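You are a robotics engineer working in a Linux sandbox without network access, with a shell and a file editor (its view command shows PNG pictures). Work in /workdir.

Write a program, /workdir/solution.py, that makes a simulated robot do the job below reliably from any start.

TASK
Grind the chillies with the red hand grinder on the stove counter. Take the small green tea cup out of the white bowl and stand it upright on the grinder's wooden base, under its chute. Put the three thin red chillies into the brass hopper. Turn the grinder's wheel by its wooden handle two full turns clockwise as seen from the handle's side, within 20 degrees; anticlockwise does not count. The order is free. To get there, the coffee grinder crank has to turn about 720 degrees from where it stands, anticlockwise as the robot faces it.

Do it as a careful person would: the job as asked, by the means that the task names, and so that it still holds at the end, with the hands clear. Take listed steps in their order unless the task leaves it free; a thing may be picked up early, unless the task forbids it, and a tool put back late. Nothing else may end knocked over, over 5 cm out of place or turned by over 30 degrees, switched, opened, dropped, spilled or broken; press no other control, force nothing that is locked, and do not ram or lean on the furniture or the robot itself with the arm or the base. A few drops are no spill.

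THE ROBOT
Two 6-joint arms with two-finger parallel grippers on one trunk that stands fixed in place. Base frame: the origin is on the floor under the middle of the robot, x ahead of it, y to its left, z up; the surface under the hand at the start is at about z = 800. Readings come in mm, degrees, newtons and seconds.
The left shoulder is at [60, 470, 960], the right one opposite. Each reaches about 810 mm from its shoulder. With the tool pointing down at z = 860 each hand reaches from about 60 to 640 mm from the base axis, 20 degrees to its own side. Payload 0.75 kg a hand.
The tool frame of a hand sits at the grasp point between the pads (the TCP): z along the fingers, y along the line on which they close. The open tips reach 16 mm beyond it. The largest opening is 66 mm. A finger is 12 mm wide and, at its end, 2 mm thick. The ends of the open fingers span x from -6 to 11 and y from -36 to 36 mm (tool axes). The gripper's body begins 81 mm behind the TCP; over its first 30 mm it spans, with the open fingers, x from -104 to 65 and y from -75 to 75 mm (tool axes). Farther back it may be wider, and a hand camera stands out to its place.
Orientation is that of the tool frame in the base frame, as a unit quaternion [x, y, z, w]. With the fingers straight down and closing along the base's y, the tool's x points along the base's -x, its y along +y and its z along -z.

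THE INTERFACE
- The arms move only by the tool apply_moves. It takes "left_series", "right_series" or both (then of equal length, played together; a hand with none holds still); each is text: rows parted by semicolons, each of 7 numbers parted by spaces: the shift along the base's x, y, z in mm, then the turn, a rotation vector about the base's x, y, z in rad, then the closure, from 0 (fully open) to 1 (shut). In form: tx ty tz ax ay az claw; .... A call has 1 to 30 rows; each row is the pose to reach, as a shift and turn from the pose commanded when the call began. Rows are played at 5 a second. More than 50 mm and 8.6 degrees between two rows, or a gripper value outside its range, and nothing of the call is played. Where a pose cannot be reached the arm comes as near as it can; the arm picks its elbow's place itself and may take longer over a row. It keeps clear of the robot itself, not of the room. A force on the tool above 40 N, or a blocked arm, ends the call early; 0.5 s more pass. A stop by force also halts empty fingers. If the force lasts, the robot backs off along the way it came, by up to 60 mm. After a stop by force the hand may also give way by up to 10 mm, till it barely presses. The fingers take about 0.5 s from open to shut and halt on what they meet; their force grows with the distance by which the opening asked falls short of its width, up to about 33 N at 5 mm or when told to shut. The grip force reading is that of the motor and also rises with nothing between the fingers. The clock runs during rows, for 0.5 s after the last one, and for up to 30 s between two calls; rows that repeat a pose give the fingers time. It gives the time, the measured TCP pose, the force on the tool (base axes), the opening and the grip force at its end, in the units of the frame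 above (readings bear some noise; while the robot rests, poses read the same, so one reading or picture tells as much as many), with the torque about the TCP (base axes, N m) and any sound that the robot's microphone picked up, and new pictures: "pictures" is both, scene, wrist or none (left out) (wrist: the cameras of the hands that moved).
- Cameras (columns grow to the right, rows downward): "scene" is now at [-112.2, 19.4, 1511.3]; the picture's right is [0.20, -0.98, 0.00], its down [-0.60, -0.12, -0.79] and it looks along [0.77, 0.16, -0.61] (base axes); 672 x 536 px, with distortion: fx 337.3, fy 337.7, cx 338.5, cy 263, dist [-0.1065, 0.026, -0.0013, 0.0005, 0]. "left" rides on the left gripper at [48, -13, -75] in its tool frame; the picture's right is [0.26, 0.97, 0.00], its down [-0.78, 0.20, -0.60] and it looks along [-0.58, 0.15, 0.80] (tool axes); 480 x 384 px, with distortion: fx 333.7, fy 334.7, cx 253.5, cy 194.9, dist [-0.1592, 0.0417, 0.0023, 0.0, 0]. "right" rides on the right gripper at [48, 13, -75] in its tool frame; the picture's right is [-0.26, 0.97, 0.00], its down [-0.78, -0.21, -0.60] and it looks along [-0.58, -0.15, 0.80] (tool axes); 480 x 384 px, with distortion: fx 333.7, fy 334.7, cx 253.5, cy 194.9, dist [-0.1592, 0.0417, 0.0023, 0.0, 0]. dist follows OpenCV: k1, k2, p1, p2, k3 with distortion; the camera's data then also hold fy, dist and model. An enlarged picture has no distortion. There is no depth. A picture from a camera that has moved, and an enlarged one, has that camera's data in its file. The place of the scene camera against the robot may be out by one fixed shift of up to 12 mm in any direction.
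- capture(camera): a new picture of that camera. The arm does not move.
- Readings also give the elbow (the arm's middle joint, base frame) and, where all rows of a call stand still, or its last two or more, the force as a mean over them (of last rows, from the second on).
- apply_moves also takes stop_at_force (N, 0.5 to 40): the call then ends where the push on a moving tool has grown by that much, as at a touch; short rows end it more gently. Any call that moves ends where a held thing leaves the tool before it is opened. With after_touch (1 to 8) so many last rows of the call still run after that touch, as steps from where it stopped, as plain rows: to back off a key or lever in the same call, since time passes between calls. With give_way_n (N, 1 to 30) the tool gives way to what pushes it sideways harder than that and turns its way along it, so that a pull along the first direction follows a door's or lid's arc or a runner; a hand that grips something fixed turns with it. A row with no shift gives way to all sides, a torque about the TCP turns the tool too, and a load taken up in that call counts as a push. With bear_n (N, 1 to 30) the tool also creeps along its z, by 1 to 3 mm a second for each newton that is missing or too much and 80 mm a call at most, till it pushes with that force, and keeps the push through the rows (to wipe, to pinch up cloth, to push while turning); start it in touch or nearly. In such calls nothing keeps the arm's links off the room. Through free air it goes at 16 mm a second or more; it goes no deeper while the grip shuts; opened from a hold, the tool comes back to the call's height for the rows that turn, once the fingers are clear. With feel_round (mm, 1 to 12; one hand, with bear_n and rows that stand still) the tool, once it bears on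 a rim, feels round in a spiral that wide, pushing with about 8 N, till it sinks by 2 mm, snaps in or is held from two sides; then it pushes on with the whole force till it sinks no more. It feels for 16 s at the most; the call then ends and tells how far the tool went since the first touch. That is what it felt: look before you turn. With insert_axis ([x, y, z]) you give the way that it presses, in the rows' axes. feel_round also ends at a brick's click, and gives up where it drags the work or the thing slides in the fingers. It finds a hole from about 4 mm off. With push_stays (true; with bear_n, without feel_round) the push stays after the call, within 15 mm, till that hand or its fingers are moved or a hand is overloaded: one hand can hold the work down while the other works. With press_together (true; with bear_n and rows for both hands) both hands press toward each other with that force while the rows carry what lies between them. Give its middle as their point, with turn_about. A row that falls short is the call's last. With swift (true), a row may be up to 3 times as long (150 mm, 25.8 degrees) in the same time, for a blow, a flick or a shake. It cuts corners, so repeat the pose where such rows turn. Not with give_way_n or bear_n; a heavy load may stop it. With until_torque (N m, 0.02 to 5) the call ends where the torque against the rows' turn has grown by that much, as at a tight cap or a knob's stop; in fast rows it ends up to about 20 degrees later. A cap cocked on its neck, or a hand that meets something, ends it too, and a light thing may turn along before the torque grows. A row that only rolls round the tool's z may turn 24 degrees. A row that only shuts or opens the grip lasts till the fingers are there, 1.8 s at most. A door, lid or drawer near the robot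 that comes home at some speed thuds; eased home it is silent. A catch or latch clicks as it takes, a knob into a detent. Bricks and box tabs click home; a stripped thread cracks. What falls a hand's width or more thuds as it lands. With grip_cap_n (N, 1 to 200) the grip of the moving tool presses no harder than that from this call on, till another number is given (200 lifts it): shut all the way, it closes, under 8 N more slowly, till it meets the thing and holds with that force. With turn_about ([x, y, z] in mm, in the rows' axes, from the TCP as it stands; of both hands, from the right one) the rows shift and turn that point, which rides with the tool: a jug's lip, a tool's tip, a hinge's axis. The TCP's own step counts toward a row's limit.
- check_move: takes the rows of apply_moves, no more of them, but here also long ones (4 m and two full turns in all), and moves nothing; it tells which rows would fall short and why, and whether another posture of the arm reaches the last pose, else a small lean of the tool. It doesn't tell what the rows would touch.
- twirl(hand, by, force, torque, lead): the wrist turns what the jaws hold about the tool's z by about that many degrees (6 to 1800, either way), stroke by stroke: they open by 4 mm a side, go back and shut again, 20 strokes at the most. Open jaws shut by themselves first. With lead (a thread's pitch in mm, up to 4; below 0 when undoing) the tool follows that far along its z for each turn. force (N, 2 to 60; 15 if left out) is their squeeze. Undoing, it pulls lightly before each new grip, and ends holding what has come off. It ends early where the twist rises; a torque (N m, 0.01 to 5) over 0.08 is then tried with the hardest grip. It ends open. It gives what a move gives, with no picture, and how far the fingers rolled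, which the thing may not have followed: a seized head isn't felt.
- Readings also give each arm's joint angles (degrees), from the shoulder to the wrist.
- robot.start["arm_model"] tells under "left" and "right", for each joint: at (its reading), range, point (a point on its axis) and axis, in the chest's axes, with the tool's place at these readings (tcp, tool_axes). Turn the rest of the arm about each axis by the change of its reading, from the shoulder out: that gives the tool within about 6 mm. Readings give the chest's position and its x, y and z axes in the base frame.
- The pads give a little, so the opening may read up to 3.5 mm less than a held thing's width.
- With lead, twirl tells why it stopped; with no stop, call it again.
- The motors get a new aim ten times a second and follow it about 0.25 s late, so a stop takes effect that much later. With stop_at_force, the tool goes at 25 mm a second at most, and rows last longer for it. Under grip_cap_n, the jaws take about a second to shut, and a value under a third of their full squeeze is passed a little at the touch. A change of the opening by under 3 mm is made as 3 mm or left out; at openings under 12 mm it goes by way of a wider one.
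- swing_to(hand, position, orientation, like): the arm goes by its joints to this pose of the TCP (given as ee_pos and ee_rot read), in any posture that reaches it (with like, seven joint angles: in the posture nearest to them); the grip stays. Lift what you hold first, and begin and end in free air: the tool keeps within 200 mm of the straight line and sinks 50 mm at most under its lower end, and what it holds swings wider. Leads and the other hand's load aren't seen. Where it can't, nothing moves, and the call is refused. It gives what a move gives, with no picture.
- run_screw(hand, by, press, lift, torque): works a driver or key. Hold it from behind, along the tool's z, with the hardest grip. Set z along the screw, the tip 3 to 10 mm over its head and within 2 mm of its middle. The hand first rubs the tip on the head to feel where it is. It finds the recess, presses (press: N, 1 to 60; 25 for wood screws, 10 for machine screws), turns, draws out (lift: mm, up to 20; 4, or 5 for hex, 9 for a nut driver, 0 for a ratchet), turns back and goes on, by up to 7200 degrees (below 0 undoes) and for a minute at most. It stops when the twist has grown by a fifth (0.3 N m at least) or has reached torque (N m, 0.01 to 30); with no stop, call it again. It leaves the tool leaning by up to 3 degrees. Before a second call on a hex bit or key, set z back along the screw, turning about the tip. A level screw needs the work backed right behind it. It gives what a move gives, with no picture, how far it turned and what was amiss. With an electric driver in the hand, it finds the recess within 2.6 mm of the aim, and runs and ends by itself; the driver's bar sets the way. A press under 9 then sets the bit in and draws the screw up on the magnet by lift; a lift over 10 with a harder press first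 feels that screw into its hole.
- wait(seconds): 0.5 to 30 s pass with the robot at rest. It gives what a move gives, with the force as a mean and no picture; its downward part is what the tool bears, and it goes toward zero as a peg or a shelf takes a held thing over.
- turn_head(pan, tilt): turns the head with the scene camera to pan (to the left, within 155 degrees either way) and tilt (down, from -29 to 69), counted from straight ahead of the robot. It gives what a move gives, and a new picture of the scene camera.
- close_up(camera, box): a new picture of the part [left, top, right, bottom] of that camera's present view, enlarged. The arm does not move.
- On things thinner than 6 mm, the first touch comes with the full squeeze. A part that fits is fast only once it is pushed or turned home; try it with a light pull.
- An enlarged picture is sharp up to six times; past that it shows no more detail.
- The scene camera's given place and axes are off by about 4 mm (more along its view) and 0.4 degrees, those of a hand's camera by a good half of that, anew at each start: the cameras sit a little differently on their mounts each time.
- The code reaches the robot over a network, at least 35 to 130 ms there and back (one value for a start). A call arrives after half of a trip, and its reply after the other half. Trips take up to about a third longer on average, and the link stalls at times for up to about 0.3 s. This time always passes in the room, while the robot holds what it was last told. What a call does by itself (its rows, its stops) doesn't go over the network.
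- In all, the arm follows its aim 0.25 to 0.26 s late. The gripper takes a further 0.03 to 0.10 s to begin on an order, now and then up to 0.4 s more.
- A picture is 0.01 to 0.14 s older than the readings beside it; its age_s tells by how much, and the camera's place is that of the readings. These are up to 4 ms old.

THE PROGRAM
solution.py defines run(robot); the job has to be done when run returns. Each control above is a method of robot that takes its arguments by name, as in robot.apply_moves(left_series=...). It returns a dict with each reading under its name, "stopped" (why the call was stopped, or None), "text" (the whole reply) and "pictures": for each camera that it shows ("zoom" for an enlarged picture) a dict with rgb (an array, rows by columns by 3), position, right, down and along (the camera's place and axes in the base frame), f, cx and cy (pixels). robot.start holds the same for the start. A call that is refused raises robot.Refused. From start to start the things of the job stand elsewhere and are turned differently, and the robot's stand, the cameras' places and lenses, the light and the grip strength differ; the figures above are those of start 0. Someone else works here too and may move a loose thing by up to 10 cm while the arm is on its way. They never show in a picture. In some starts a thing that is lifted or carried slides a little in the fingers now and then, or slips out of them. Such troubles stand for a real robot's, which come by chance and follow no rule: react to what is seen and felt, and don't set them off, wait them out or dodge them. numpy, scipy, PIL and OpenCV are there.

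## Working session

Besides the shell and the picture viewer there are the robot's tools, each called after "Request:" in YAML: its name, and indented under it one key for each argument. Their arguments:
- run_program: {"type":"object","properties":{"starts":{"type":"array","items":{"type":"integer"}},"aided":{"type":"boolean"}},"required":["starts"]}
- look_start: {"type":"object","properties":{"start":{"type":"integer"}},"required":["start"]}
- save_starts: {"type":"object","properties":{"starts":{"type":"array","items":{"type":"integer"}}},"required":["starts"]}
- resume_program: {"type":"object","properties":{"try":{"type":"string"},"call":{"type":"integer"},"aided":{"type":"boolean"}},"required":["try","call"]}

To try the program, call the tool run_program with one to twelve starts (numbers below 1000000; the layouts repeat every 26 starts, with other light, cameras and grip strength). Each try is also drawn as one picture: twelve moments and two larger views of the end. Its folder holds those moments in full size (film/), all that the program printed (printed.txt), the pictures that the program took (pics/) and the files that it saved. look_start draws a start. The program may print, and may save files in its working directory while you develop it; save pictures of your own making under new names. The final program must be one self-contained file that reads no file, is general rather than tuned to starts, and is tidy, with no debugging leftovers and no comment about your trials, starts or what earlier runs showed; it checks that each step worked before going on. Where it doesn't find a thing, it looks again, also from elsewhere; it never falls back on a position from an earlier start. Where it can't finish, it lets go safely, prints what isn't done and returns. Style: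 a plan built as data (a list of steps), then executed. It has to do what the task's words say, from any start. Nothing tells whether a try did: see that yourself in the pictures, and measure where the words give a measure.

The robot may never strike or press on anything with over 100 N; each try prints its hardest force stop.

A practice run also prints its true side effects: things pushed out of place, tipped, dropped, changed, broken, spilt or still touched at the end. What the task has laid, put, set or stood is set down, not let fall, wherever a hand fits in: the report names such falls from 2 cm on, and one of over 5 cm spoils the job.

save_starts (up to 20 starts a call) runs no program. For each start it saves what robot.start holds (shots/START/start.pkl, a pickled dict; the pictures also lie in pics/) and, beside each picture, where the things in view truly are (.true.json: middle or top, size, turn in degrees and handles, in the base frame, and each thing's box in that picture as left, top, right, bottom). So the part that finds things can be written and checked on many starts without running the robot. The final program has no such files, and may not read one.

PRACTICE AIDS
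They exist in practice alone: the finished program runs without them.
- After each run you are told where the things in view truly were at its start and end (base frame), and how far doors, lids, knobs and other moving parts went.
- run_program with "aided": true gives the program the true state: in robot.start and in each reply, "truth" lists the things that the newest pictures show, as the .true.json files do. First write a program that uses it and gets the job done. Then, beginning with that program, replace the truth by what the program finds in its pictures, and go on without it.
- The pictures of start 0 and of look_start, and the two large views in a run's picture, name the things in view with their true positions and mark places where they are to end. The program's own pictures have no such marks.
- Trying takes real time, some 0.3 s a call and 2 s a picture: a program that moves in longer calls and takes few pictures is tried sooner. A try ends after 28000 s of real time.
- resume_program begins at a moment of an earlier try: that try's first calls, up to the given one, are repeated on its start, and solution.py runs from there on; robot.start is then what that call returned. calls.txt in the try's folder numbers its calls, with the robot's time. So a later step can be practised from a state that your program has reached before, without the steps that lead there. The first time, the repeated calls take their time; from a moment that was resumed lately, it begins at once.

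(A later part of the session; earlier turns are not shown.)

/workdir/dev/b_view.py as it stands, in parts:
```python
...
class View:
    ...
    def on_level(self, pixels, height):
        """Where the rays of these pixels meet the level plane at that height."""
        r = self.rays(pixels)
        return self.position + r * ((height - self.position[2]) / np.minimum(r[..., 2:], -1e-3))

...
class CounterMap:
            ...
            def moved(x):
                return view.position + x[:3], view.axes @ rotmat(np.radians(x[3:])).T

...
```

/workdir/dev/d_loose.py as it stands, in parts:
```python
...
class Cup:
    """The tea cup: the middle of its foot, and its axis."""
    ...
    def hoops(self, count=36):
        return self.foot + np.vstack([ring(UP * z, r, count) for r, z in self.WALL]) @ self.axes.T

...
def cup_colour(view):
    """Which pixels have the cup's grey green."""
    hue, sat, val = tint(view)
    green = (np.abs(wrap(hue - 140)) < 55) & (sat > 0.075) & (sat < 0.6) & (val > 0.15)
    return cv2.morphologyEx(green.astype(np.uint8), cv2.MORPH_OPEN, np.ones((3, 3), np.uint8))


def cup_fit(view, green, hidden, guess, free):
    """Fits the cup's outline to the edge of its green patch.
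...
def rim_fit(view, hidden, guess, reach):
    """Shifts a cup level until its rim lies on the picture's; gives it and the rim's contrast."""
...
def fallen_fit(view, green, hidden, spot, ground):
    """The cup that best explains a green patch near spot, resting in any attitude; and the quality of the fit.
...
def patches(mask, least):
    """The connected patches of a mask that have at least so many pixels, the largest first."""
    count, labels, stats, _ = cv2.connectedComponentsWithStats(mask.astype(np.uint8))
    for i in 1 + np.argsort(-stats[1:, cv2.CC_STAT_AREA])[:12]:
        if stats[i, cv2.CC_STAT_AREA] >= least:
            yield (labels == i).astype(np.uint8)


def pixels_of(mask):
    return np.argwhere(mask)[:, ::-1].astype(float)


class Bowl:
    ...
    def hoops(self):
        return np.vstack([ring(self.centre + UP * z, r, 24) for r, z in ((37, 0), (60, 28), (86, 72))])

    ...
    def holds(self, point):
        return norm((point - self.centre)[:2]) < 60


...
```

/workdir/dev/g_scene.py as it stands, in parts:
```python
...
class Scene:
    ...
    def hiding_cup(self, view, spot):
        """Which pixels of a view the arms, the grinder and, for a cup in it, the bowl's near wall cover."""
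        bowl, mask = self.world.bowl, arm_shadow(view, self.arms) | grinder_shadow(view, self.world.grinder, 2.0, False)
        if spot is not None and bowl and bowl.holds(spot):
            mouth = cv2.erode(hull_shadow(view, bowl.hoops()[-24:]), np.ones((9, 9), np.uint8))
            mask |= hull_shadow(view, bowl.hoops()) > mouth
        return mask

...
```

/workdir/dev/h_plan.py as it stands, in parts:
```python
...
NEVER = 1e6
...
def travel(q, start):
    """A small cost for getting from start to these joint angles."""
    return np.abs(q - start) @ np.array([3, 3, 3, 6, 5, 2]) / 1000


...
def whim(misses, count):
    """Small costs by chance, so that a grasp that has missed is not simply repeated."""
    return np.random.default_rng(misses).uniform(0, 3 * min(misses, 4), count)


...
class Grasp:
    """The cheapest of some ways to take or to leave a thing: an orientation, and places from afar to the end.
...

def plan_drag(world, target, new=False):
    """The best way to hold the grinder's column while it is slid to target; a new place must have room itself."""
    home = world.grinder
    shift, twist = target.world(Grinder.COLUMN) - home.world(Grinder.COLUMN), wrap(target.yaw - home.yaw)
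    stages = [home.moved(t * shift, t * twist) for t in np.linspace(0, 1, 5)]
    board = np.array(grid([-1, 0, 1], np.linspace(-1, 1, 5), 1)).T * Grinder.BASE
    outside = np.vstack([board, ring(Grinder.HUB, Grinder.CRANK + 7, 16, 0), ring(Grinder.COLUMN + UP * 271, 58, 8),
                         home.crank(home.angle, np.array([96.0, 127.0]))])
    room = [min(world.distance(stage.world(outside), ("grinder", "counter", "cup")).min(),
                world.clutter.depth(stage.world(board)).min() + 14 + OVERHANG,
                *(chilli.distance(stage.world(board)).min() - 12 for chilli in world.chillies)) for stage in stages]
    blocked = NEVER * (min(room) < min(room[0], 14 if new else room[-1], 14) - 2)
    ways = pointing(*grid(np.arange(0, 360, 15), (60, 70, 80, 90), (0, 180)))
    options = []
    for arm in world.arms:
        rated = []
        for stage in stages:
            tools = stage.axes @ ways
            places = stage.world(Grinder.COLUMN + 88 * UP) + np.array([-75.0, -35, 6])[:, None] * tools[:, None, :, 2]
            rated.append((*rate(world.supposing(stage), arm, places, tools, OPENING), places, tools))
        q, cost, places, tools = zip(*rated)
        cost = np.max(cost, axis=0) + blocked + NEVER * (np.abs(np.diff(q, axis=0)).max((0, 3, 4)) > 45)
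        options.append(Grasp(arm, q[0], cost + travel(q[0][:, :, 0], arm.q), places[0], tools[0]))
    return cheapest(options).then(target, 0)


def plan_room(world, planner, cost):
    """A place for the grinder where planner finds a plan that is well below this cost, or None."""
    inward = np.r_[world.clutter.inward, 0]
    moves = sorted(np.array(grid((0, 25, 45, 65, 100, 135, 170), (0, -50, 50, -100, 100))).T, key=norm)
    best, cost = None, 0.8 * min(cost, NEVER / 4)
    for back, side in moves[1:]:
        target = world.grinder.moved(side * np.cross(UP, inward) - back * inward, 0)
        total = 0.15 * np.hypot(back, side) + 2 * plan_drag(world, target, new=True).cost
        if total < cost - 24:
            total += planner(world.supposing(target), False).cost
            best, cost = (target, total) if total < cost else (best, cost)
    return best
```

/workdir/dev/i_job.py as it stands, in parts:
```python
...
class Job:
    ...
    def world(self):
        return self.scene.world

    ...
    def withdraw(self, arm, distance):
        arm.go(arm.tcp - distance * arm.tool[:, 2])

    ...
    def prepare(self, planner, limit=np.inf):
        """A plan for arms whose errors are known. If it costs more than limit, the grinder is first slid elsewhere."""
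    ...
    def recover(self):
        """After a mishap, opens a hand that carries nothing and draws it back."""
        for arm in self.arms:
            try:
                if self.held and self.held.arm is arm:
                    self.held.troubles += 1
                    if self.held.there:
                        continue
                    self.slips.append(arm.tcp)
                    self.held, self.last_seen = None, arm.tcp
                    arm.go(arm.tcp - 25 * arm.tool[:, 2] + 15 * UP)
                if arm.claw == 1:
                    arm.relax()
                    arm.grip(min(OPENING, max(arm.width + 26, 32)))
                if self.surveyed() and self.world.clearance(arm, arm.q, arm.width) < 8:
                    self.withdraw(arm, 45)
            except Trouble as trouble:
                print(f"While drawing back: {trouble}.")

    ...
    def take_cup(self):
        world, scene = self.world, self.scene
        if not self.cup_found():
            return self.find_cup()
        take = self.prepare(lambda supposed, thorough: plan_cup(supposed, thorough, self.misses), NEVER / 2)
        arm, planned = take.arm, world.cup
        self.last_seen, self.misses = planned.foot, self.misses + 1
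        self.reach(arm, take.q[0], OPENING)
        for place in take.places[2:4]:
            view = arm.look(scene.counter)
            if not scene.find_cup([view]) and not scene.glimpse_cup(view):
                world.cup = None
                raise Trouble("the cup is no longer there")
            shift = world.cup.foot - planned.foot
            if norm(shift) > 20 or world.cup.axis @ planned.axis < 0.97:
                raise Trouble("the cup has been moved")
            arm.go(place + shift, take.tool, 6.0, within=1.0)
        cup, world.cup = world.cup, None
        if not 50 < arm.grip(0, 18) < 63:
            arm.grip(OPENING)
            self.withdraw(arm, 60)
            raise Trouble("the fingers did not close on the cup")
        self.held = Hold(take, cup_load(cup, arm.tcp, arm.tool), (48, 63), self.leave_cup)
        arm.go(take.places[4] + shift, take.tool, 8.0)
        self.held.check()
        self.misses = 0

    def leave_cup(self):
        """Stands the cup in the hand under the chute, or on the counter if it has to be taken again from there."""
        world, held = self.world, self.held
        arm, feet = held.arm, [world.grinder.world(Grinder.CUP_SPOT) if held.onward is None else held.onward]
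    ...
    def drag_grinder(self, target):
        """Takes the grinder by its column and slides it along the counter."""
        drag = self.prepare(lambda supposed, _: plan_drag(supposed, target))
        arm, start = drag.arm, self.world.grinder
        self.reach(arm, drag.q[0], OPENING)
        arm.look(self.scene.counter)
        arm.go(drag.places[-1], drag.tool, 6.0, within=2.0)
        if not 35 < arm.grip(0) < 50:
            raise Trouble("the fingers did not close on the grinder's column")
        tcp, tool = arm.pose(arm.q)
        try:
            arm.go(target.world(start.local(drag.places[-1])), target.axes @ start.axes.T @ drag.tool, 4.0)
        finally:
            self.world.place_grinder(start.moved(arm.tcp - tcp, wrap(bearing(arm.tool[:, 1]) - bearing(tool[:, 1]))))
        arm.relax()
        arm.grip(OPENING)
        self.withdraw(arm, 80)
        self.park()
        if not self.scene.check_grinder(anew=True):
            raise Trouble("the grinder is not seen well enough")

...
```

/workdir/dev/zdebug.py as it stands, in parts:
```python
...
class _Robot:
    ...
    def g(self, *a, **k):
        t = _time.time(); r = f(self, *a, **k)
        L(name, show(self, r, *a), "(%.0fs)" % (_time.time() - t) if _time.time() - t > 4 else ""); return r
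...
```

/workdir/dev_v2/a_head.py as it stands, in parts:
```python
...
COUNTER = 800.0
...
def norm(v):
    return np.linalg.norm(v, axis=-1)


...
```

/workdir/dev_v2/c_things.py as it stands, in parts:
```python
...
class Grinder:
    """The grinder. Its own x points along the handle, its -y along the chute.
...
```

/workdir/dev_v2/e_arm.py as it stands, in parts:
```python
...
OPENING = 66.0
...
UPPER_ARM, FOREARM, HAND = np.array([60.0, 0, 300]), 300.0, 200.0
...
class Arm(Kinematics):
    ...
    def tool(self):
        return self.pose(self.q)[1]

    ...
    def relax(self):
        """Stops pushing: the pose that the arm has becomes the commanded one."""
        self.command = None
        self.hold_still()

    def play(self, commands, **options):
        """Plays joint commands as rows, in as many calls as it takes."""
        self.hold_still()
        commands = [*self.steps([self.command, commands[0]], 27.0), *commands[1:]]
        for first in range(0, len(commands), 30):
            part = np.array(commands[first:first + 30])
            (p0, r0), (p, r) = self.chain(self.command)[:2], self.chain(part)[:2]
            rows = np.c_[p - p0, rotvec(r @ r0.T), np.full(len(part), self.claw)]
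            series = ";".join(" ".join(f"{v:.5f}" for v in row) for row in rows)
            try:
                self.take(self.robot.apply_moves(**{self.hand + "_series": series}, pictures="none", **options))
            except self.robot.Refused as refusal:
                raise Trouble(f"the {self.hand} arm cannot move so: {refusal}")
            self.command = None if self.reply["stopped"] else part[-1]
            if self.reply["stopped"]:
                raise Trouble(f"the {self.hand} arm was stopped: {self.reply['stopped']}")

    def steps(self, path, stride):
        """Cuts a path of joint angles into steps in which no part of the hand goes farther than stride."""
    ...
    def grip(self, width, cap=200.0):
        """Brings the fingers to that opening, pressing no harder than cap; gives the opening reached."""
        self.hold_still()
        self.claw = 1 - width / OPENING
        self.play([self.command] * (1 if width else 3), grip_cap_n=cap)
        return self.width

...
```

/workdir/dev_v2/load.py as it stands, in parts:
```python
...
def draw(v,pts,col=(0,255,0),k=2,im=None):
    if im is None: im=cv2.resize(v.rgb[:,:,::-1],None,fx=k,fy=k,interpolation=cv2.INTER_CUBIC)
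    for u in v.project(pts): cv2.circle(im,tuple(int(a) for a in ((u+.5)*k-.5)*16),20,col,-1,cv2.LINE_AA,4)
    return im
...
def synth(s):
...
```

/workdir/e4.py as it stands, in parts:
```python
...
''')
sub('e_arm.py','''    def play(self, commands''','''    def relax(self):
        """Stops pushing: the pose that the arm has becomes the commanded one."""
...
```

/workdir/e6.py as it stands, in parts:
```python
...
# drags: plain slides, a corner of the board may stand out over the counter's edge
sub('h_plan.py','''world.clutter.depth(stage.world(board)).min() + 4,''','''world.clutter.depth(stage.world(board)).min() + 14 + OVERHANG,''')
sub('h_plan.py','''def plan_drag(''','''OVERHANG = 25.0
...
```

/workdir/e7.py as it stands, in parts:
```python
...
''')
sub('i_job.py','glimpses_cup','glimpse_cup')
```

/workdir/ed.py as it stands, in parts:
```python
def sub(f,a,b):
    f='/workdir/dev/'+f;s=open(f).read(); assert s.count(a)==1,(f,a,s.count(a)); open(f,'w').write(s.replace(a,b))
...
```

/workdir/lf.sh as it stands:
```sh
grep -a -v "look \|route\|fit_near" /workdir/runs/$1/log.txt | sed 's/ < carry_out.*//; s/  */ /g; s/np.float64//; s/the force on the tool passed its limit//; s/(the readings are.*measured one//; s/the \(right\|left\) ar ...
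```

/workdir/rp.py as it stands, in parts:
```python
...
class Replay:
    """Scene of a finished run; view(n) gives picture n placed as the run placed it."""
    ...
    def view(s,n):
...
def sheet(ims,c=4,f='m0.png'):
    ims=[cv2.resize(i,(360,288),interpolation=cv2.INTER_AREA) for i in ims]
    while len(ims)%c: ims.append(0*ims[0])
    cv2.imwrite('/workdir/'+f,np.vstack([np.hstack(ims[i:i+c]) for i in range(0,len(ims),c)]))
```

```bash
cd /workdir; cat rp.py t25.py t24.py; ls runs | tail -30; nproc
```

```text
import os;os.environ["OMP_NUM_THREADS"]="1"
exec(open('/workdir/dev/load.py').read())
import re
def pic(f):
    d=json.load(open(f[:-4]+'.json'));d['rgb']=cv2.imread(f)[...,::-1];return d
class Replay:
    """Scene of a finished run; view(n) gives picture n placed as the run placed it."""
    def __init__(s,run,bowl=None):
        s.dir='/workdir/runs/'+run;D=s.D=pickle.load(open(s.dir+'/data.pkl','rb'));st=D['start']
        s.arms=[FA(h,st) for h in HANDS];log=open(s.dir+'/log.txt',errors='ignore').read()
        m=re.search(r'survey \[(.*?)\] (\S+) angle.*bowl (.*)',log);o=np.array(m.group(1).split(),float)
        g=Grinder(*o[:2],float(m.group(2)),0.0)
        C=Clutter.__new__(Clutter);C.corner=D['counter'][0];C.inward=np.array([1.,0]);C.edge=np.array([200.,0]);C.build(D['height']>0,D['height']>240)
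        S=s.S=Scene.__new__(Scene);S.arms=s.arms;S.world=s.W=World(g,C,s.arms)
        b=re.match(r'\[(.*?)\]',m.group(3));s.W.bowl=Bowl(np.array(b.group(1).split(),float)) if b else bowl and Bowl(bowl)
        s.hand=[int(os.path.basename(f)[:3]) for f in sorted(glob.glob(s.dir+'/pics/*.png')) if re.search('left|right',f[-10:])][2:]
    def view(s,n):
        f=glob.glob(s.dir+'/pics/%03d_*.png'%n)[0]
        for a in s.arms: a.q=a.rest
        if n in s.hand:
            _,h,q,w,e,nu,p,ax=s.D['views'][s.hand.index(n)];a=s.arms[HANDS.index(h)];a.q,a.width,a.errors,a.nudge=q,w,e,nu
            v=View(pic(f),a);v.position,v.axes=p,ax
        else:
            v=View(pic(f));v.position=v.position+s.D['lift']*UP
        return v
def sheet(ims,c=4,f='m0.png'):
    ims=[cv2.resize(i,(360,288),interpolation=cv2.INTER_AREA) for i in ims]
    while len(ims)%c: ims.append(0*ims[0])
    cv2.imwrite('/workdir/'+f,np.vstack([np.hstack(ims[i:i+c]) for i in range(0,len(ims),c)]))
exec(open('rp.py').read())
ims=[]
R=Replay('015_start35')
for n in (145,148,195,198):
    v=R.view(n);R.W.cup=Cup([745.9,-192,814]);print(n,R.S.glimpse_cup(v),R.W.cup.foot)
R=Replay('015_start50');R.W.cup_fell=True
for n in (95,98,129,130,137,144,163,167,169,174,180,202):
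    v=R.view(n);t=time.time();f=list(R.S.cups_in(v));im=v.rgb[...,::-1].copy()
    for q,c,_ in f: draw(v,c.hoops(),(0,0,255),1,im)
    ims.append(im);print(n,[(round(q,1),c.middle,np.int32(100*c.axis)) for q,c,_ in f],'%.1fs'%(time.time()-t))
sheet(ims)
import os;os.environ['OMP_NUM_THREADS']='1';os.environ['OPENBLAS_NUM_THREADS']='1'
exec(open('dev/load.py').read())
s=int(sys.argv[1])
W=synth(s);g=W.grinder;W.chillies=[];W.cup=Cup(g.world(Grinder.CUP_SPOT))
board=np.array(grid([-1,1],[-1,1],1)).T*Grinder.BASE
room=W.clutter.depth(g.world(board)).min()
print(s,g.origin,g.yaw,'room',room)
for back in (0,40,80,120,160):
    if back>room+45: break
    out=[]
    for side in (-100,-50,0,50,100):
        t=g.moved(np.array([-back,side,0.]),0);t0=time.time()
        c=Strokes(W.supposing(t),720).cost;d=plan_drag(W,t,True).cost
        out.append('%4.0f/%3.0f'%(min(c,999),min(d,999)))
    print('  back',back,' '.join(out),'%.0fs'%(time.time()-t0),flush=True)
008_start4
009_start0
009_start1
009_start19
009_start20
009_start23
009_start9
010_start16
011_start13
011_start16
012_start14
013_start19
013_start20
013_start4
013_start7
014_start0
014_start10
014_start19
014_start20
014_start21
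014_start23
014_start7
014_start9
015_start26
015_start27
015_start28
015_start32
015_start35
015_start44
015_start50
2
```

```bash
cd /workdir; cat dev/load.py ed.py; cat > e8.py <<'EOF'
from ed import *
sub('e_arm.py','''        commands = [*self.steps([self.command, commands[0]], 27.0), *commands[1:]]
''','''        commands = np.vstack([self.steps(pair, 28.0) for pair in zip([self.command, *commands], commands)])
''')
sub('e_arm.py','''            part = np.array(commands[first:first + 30])
''','''            part = commands[first:first + 30]
''')
sub('h_plan.py','''def plan_drag(world, target, new=False):
    """The best way to hold the grinder's column while it is slid to target; a new place must have room itself."""
''','''def plan_drag(world, target, misses=0, new=False):
    """The best way to hold the grinder's column while it is slid to target; a new place must have room itself.

    A stretched arm is avoided, as its own friction would use up the force that the sliding needs."""
''')
sub('h_plan.py','''        cost = np.max(cost, axis=0) + blocked + NEVER * (np.abs(np.diff(q, axis=0)).max((0, 3, 4)) > 45)
        options.append(Grasp(arm, q[0], cost + travel(q[0][:, :, 0], arm.q), places[0], tools[0]))
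''','''        cost = np.max(cost, axis=0) + blocked + NEVER * (np.abs(np.diff(q, axis=0)).max((0, 3, 4)) > 45)
        span = norm(np.array(places)[:, :, -1] - HAND * np.array(tools)[..., 2] - arm.shoulder).max(0)
        cost += (np.maximum(span - 440, 0) / 24) ** 2 + whim(misses, len(ways)) + travel(q[0][:, :, 0], arm.q)
        options.append(Grasp(arm, q[0], cost, places[0], tools[0], [span]))
''')
sub('h_plan.py','''        total = 0.15 * np.hypot(back, side) + 2 * plan_drag(world, target, new=True).cost
''','''        far = np.hypot(back, side)
        total = 0.15 * far + 20 * (far > 48) + 2 * plan_drag(world, target, new=True).cost
''')
sub('i_job.py','''        drag = self.prepare(lambda supposed, _: plan_drag(supposed, target))
        arm, start = drag.arm, self.world.grinder
''','''        drag = self.prepare(lambda supposed, _: plan_drag(supposed, target, self.misses))
        arm, start, self.misses = drag.arm, self.world.grinder, self.misses + 1
''')
sub('i_job.py','''        arm.relax()
        arm.grip(OPENING)
        self.withdraw(arm, 80)
''','''        self.misses = 0
        arm.relax()
        arm.grip(OPENING)
        self.withdraw(arm, 80)
''')
EOF
python3 e8.py; cat > t26.py <<'EOF'
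import os;os.environ['OMP_NUM_THREADS']='1';os.environ['OPENBLAS_NUM_THREADS']='1'
exec(open('dev/load.py').read())
for s in map(int,sys.argv[1:]):
    W=synth(s);g=W.grinder;W.chillies=[];W.cup=Cup(g.world(Grinder.CUP_SPOT))
    print(s,g.origin,g.yaw)
    for back,side in ((25,0),(45,0),(45,-50),(45,-100),(45,50),(45,100),(100,0)):
        t=g.moved(np.array([-back,side,0.]),0)
        d=plan_drag(W,t,0,True)
        print('  ',back,side,'%.0f'%d.cost,d.arm.hand,'span %.0f'%d.way[0],np.int32(100*d.tool[:,2]))
EOF
python3 t26.py 6 0 18
```

```text
import sys,time,pickle,json,glob,os
for _f in sorted(glob.glob('/workdir/dev/[a-z]_*.py')): exec(compile(open(_f).read(),_f,'exec'))
np.set_printoptions(precision=1,suppress=True,linewidth=200)
def shot(s):
    d=pickle.load(open(f'/workdir/shots/{s}/start.pkl','rb'))
    return d,json.load(open(f'/workdir/shots/{s}/pics/000_scene.true.json'))['things']
def draw(v,pts,col=(0,255,0),k=2,im=None):
    if im is None: im=cv2.resize(v.rgb[:,:,::-1],None,fx=k,fy=k,interpolation=cv2.INTER_CUBIC)
    for u in v.project(pts): cv2.circle(im,tuple(int(a) for a in ((u+.5)*k-.5)*16),20,col,-1,cv2.LINE_AA,4)
    return im
class FA(Arm):
    def __init__(s,h,st,q=None):
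        Kinematics.__init__(s,h,st);s.q=np.delete(np.array(st[h+'_joint angles']),2) if q is None else q;s.width=66
def synth(s):
    st,T=shot(s);tg=[x for x in T if x['name']=='coffee grinder'][0]
    cup=np.array([x for x in T if x['name']=='tea cup'][0]['centre'][:2]+[800.]) if s!=20 else np.array([286,1035,800.])
    A=turn(2,90 if s==20 else 0);g=Grinder(*tg['centre'][:2],tg["yaw"],0.0)
    C=Clutter.__new__(Clutter);C.corner=np.round(g.origin[:2])-620;C.inward=A[:2,0];C.edge=(cup+A@[-357,0,0])[:2]
    p=(level_grid(C.corner+2,(310,310),4)-cup)@A
    C.build(((p[...,0]>-75)&(p[...,1]>405))|(norm(p[...,:2]-(30,-200))<114),p[...,0]>9e9)
    arms=[FA('right',st),FA('left',st,np.array([0,-19.3,90.8,0,108.9,0]))]
    W=World(g,C,arms);W.bowl=Bowl(cup);W.cup=Cup(cup+14*UP);W.jars=[cup+A@[55,294,227],cup+A@[25,-399,245]]
    W.chillies=[Chilli(x['centre'],turn(2,x['yaw'])[:,0]) for x in T if x['name']=='chilli']
    return W
def sub(f,a,b):
    f='/workdir/dev/'+f;s=open(f).read(); assert s.count(a)==1,(f,a,s.count(a)); open(f,'w').write(s.replace(a,b))
def between(f,a,b,new):
    f='/workdir/dev/'+f;s=open(f).read(); i=s.index(a); j=s.index(b,i) if b else len(s); open(f,'w').write(s[:i]+new+s[j:])
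6 [437.  -9. 800.] -9.0
   25 0 3 left span 412 [ 73 -59 -34]
   45 0 3 left span 412 [ 73 -59 -34]
   45 -50 3 left span 431 [ 73 -59 -34]
   45 -100 5 left span 470 [ 76 -61 -17]
   45 50 3 left span 412 [ 73 -59 -34]
   45 100 3 left span 412 [ 73 -59 -34]
   100 0 1000003 left span 412 [ 73 -59 -34]
0 [520. 163. 800.] -2.0
   25 0 3 left span 356 [ 79 -49 -34]
   45 0 3 left span 356 [ 79 -49 -34]
   45 -50 3 left span 356 [ 79 -49 -34]
   45 -100 3 left span 384 [ 79 -49 -34]
   45 50 3 left span 356 [ 79 -49 -34]
   45 100 1000003 left span 356 [ 79 -49 -34]
   100 0 3 left span 356 [ 79 -49 -34]
18 [428.  29. 800.] -23.0
   25 0 3 left span 383 [ 74 -57 -34]
   45 0 3 left span 383 [ 74 -57 -34]
   45 -50 3 left span 400 [ 74 -57 -34]
   45 -100 3 left span 444 [ 74 -57 -34]
   45 50 3 left span 383 [ 74 -57 -34]
   45 100 3 left span 383 [ 74 -57 -34]
   100 0 1000003 left span 383 [ 74 -57 -34]
```

```bash
cd /workdir; ls runs/015_start50; cat runs/015_start50/printed.txt; sh lf.sh 015_start50 30 120 190
```

```text
calls.txt
data.pkl
film
film.png
log.txt
pics
printed.txt
solution.py
While trying to stand the cup under the chute: the right arm was stopped: stopped in row 5 (right hand): the held thing left the tool; the commanded pose is now the measured one.
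While trying to stand the cup under the chute: the fingers did not close on the cup.
While trying to stand the cup under the chute: the fingers did not close on the cup.
Done: put the chillies into the hopper.
Done: stand the cup under the chute.
Done: turn the wheel twice.
Done: put the grinder back.
Done: draw the hands back.
 76 196 settle at [ 667.2 -228.2 877.2] off [0.3 0.5 0.5] f [-24.7 -11.4 0.9] 
 77 196 find_cup True [ 685.1 -227.5 814. ] 
 78 198 FORCE right [-27.3, -12.3, 0.6]
 79 199 settle at [ 679.4 -227.8 857.7] off [ 0. 0. -0.1] f [5.9 3.8 5.4] 
 80 200 grip ('right', (0, 18), 58.3) (4s)
 82 207 TROUBLE stopped in row 5 (right hand): the held thing left the tool; the commanded pose is now the measured one < play < follow < move < leave_cup < stand_cup
 94 217 find_cup False None 
 96 223 find_cup False None 
 98 228 find_cup False None 
 99 231 FORCE right [26.8, 12.4, 0.2]
100 231 find_cup False None 
105 236 find_cup True [ 663.7 -263.6 814. ] 
105 236 prepare right 20.4 way [31, 0, 43] z [ 23 45 -85] at [ 663 -264 864] onward [395.4 114.9 800. ] (24s)
111 271 find_cup True [ 675.4 -264.7 814. ] 
112 274 FORCE right [-31.8, -5.9, -1.7]
116 278 settle at [ 669.5 -276. 883.1] off [-0.8 -1. -0.7] f [4.1 0.8 1.6] (8s)
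117 278 find_cup False [ 675.4 -264.7 814. ] 
118 280 FORCE right [-30.6, -6.6, 2.5]
120 282 FORCE right [-29.9, -4.7, 1.3]
120 282 settle at [ 674.7 -266. 864.3] off [0.2 0.4 0.8] f [-29.9 -4.7 1.3] (6s)
121 286 grip ('right', (0, 18), 0.0) (9s)
123 289 FORCE right [32.5, 5.6, -1.3]
123 289 TROUBLE the fingers did not close on the cup < take_cup < stand_cup
131 294 find_cup False None 
133 299 find_cup False None 
134 303 FORCE right [28.2, 6.8, 3.3]
135 303 find_cup False None 
138 315 find_cup False None 
141 320 find_cup True [ 695.8 -243.8 814. ] 
141 320 prepare right 10.2 way [34, 180, 39] z [ 55 -1 -82] at [ 689 -243 857] onward [395.4 114.9 800. ] (24s)
144 348 find_cup False [ 695.8 -243.8 814. ] 
149 356 settle at [ 677.5 -243.3 875.6] off [-1.1 0.1 -1.5] f [-21.7 -9.9 -1.3] (10s)
150 356 find_cup False [ 695.8 -243.8 814. ] 
151 357 FORCE right [-27.3, -11.5, 0.6]
152 358 FORCE right [-26.8, -12.4, 1.1]
153 359 FORCE right [30.9, 13.9, -3.9]
154 360 FORCE right [29.3, 14.1, -5.4]
155 361 settle at [ 689.8 -243.6 857.4] off [-0.4 -0.6 1.1] f [13.1 5.1 -6.4] (10s)
156 365 grip ('right', (0, 18), 3.4) (12s)
158 368 TROUBLE the fingers did not close on the cup < take_cup < stand_cup
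167 374 find_cup True [ 694.2 -256.8 814. ] 
167 374 prepare right 16.3 way [37, 0, 43] z [ 59 -8 -79] at [ 692 -256 864] onward [395.4 114.9 800. ] (25s)
170 404 find_cup True [ 694.1 -257.1 814. ] 
172 408 settle at [ 678.8 -255. 881.7] off [ 0.6 -0.3 0.3] f [-20.5 -9.5 2.4] 
173 408 find_cup True [ 696.4 -256.9 814. ] 
174 410 FORCE right [-27.2, -11.9, 0.3]
175 411 FORCE right [-27.5, -11.3, 0.3]
176 412 FORCE right [27.3, 12.9, -4.4]
177 413 settle at [ 694.2 -256.6 864.1] off [-0.2 -0.6 -0.6] f [19.4 8.5 -5. ] (7s)
178 414 grip ('right', (0, 18), 58.7) 
184 434 FORCE right [-11.8, -27.4, 0.0]
185 435 settle at [393.4 113.8 864.1] off [-0.6 -0.9 -1.4] f [ -8.9 -23.6 0.5] 
189 441 find_cup True [390.3 111.3 800. ] 
197 466 prepare left 1.0 way [49, 0, 39] z [ -4 -75 -65] at [390 114 845] onward None (76s)
200 476 find_cup True [390.5 112. 800. ] 
205 483 settle at [391.6 132.2 859.9] off [0.5 0.4 1. ] f [13.5 -5.9 -7.4] (9s)
206 483 find_cup True [390.3 109.9 800. ] 
211 489 settle at [390.5 113.6 845.5] off [-0.1 -0.7 0.8] f [10.9 -9.1 -6.9] (10s)
212 491 grip ('left', (0, 18), 54.3) (4s)
218 497 settle at [432.3 -14.8 877.5] off [ 1.1 -0.1 -0.6] f [-15.2 13.1 2.4] 
222 503 find_cup True [432.5 -15.1 818. ] 
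230 510 find_chillies [] 
230 510 find_cup True [433.5 -16.2 818. ] 
232 510 read_wheel True -0.6311066299676895 
232 510 prepare 24 r139:75/180 r319:75/180 r519:75/180 r719:75/180 (12s)
238 538 settle at [332.2 -67.4 961.1] off [ 0.6 0.8 -1.1] f [ -2.6 -10.4 7.6] 
239 540 grip ('right', (0, 12), 23.4) (5s)
244 555 stroke right 1 -1-139 (89s)
249 565 settle at [ 396.8 -197.6 1015.8] off [-0.2 -1. 0.3] f [-7.9 -9.3 4.2] 
250 568 grip ('right', (0, 12), 23.4) (5s)
255 585 stroke right -1 139-319 (73s)
265 604 settle at [341.1 -85.3 908.2] off [ 0.2 -0.8 -0.2] f [ 5.5 7.2 -9.4] (5s)
266 606 grip ('right', (0, 12), 23.4) (5s)
271 625 stroke right 1 319-519 (90s)
276 636 settle at [ 403.3 -210.7 991.1] off [-0.3 0.2 -0.5] f [-8.9 -8.3 5.1] 
277 638 grip ('right', (0, 12), 23.2) (6s)
282 657 stroke right -1 519-719 (72s)
286 665 read_wheel True 715.3716470897198 
293 665 find_chillies [] 
293 665 find_cup True [433.5 -16.1 818. ] 
293 665 END
```

```bash
cd /workdir; grep -a -n "left the tool" runs/*/log.txt | grep -a TROUBLE | sed 's/the commanded.*measured one//' | cut -c1-220; grep -a -n "hold nothing" runs/*/log.txt | cut -c1-200
```

```text
runs/013_start7/log.txt:101:123   265 TROUBLE the right arm was stopped: stopped in row 8 (right hand): the held thing left the tool;  < play < follow < go < drop_chilli < feed_chilli < run
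runs/014_start21/log.txt:168:206   530 TROUBLE the right arm was stopped: stopped in row 10 (right hand): the held thing left the tool;  < play < follow < go < take_cup < stand_cup < carry_out
runs/015_start28/log.txt:44: 60   158 TROUBLE the left arm was stopped: stopped in row 2 (left hand): the held thing left the tool;  < play < settle < go < drop_chilli < leave_chilli
runs/015_start32/log.txt:81: 92   232 TROUBLE the right arm was stopped: stopped in row 11 (right hand): the held thing left the tool;  < play < follow < go < take_cup < stand_cup < carry_out
runs/015_start50/log.txt:74: 82   207 TROUBLE the right arm was stopped: stopped in row 5 (right hand): the held thing left the tool;  < play < follow < move < leave_cup < stand_cup < carry_out
runs/011_start13/log.txt:63: 91   183 TROUBLE the fingers hold nothing < check < take_chilli < feed_chilli < run < run < <module>
runs/013_start19/log.txt:80: 94   231 TROUBLE the fingers hold nothing < check < take_chilli < feed_chilli < run < run < <module>
runs/013_start4/log.txt:70: 88   190 TROUBLE the fingers hold nothing < check < take_chilli < feed_chilli < run < run < <module>
```

```bash
cd /workdir; python3 t25.py
```

```text
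145 True [ 755.1 -192.2  814. ]
148 True [ 745.9 -192.   814. ]
195 True [ 749.9 -190.2  814. ]
198 True [ 755.4 -185.   814. ]
95 [(np.float64(6.6), array([ 693.3, -224.2,  841.9]), array([-52, -20,  82], dtype=int32))] 0.3s
98 [(np.float64(14.9), array([ 685.1, -227.5,  836.5]), array([ 0,  0, 99], dtype=int32))] 0.4s
129 [(np.float64(3.1), array([ 663.7, -263.6,  836.5]), array([ 0,  0, 99], dtype=int32))] 0.4s
130 [(np.float64(1.9), array([ 679.3, -241.7,  844. ]), array([ 62, -67,  39], dtype=int32))] 0.3s
137 [(np.float64(4.2), array([ 675.4, -264.7,  836.5]), array([ 0,  0, 99], dtype=int32))] 0.3s
144 [] 0.4s
163 [(np.float64(8.3), array([ 700.5, -233. ,  843.7]), array([-15, -92,  33], dtype=int32))] 0.3s
167 [(np.float64(8.6), array([ 700. , -232.6,  842.7]), array([-13, -93,  33], dtype=int32))] 0.3s
169 [(np.float64(8.9), array([ 699.1, -234.2,  842.6]), array([-12, -92,  34], dtype=int32))] 0.3s
174 [(np.float64(6.4), array([ 700.7, -232.9,  841.2]), array([-15, -92,  33], dtype=int32))] 0.3s
180 [] 0.4s
202 [(np.float64(13.0), array([ 694.1, -257.1,  836.5]), array([ 0,  0, 99], dtype=int32))] 0.5s
```

View /workdir/m0.png

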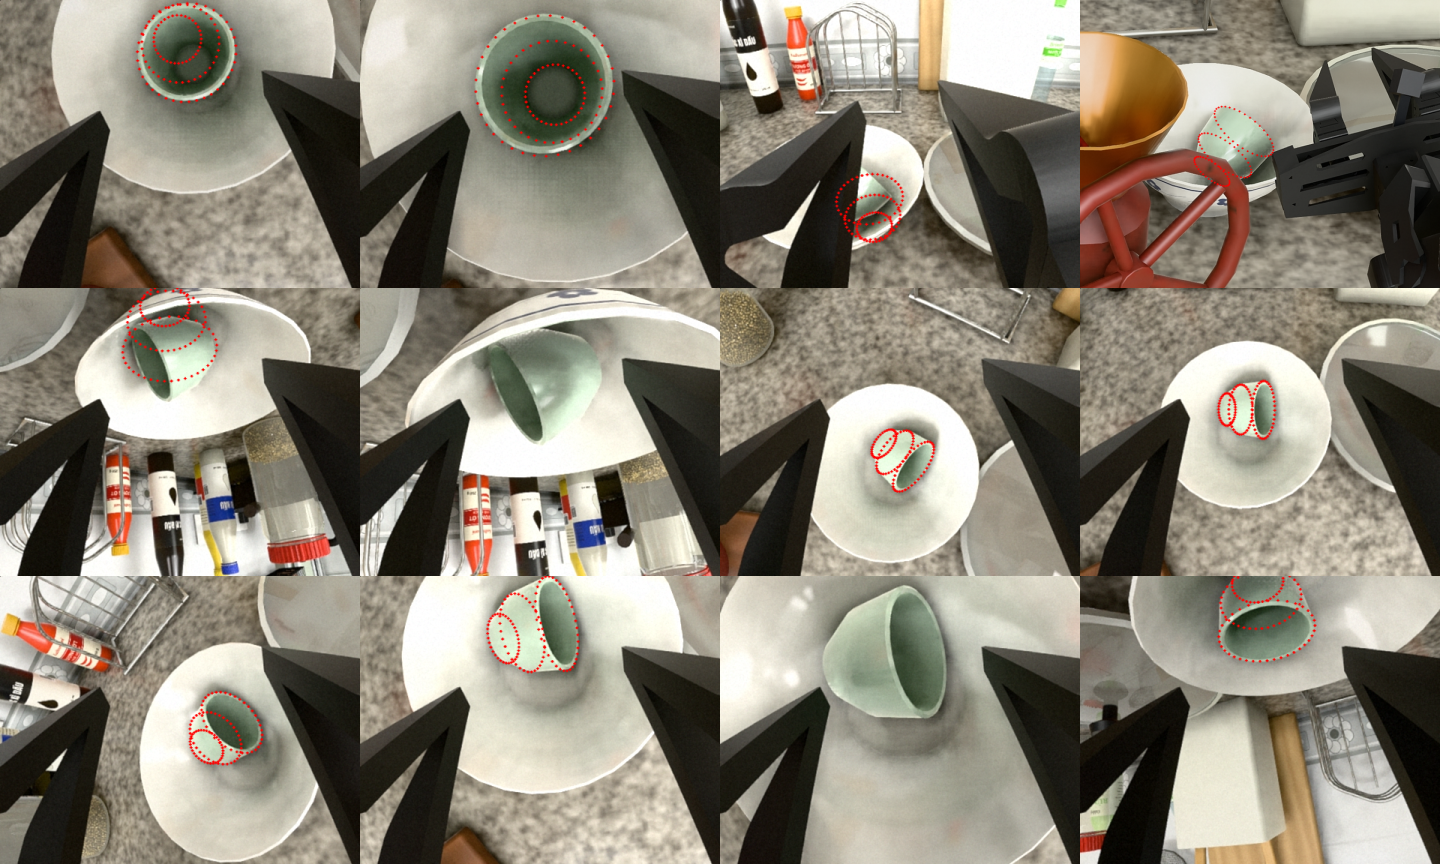

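```bash
cd /workdir; cat > t27.py <<'EOF'
exec(open('rp.py').read())
ims=[]
R=Replay('015_start50');W=R.W;S=R.S;print(W.bowl.centre)
for n in (95,98,129,130,137,144,163,174,180,202,205):
    try: v=R.view(n)
    except IndexError: continue
    im=v.rgb[...,::-1].copy()
    for patch in patches(cup_colour(v) & ~S.hiding_cup(v, None), 150):
        spot = v.on_level(pixels_of(patch).mean(0), COUNTER + 38)
        size = np.sqrt(patch.sum()) * ((spot - v.position) @ v.axes[2]) / v.focal[0]
        if not W.bowl.holds(spot) and n!=137: continue
        hidden=S.hiding_cup(v,spot)
        cup,q=fallen_fit(v,patch,hidden,v.on_level(pixels_of(patch).mean(0), 842),W.bowl.ground)
        c2,share=cup_fit(v, patch, hidden, Cup([*spot[:2], 814]), np.array([50, 50] + [0.01] * 4));c2,con=rim_fit(v,hidden,c2,12)
        print(n,spot,'size %.0f q %.2f'%(size,q),cup.middle,np.int32(100*cup.axis),'| upright %.2f %.2f'%(share,con))
        im[patch>0]=im[patch>0]*0.7+(0,70,0);im[hidden>0]=im[hidden>0]*0.6+(90,0,0)
        draw(v,cup.hoops(),(0,0,255),1,im);draw(v,W.bowl.hoops()[-24:],(255,0,0),1,im)
    ims.append(im)
sheet(ims)
EOF
python3 t27.py
```

```text
[ 682.7 -226.3  800. ]
95 [ 688.2 -227.1  838. ] size 59 q 1.21 [ 693.3 -224.2  841.9] [-52 -20  82] | upright 0.90 0.30
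98 [ 689.5 -225.3  838. ] size 59 q 2.66 [ 686.1 -227.2  835.4] [ 0  0 99] | upright 0.90 0.30
98 [ 653.7 -245.9  838. ] size 8 q -2.77 [ 674.5 -233.7  840.3] [45 23 85] | upright 0.02 0.07
129 [ 669.9 -265.9  838. ] size 33 q -0.34 [ 646.5 -253.   880.1] [-92 -35 -14] | upright 0.63 0.15
130 [ 705.3 -255.9  838. ] size 44 q 0.43 [ 679.3 -241.7  844. ] [ 62 -67  39] | upright 0.76 0.05
130 [ 656.8 -267.5  838. ] size 16 q -0.47 [ 661.6 -250.9  866.6] [-77  37 -50] | upright 0.09 0.04
137 [ 691.4 -243.2  838. ] size 52 q -0.17 [ 685.9 -243.7  842.1] [ 59 -65  46] | upright 0.73 0.11
137 [ 654.3 -266.8  838. ] size 9 q -3.11 [ 644.7 -260.4  884.4] [ 72 -68  -4] | upright 0.03 0.05
144 [ 692.2 -240.9  838. ] size 52 q -0.67 [ 686.7 -242.5  841.5] [ 58 -67  44] | upright 0.68 0.08
163 [ 701. -237.  838.] size 55 q 1.52 [ 700.5 -233.   843.7] [-15 -92  33] | upright 0.84 0.11
163 [ 642.  -231.6  838. ] size 10 q -3.61 [ 661.7 -221.3  850.5] [16 98  1] | upright 0.03 0.05
174 [ 702.4 -237.6  838. ] size 53 q 1.20 [ 700.7 -232.9  841.2] [-15 -92  33] | upright 0.82 0.10
180 [ 699.3 -244.1  838. ] size 41 q -0.84 [ 701.  -232.3  841.9] [-14 -93  32] | upright 0.44 0.13
202 [ 705.2 -260.3  838. ] size 52 q -0.56 [ 699.9 -251.8  846.5] [-93 -27  23] | upright 0.85 0.29
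202 [ 655.1 -276.5  838. ] size 5 q -0.66 [ 647.7 -262.4  879.7] [-55  82   0] | upright 0.01 0.10
205 [ 710.4 -261.7  838. ] size 51 q -1.70 [ 700.6 -254.   856. ] [ 35 -48 -79] | upright 0.75 0.29
```

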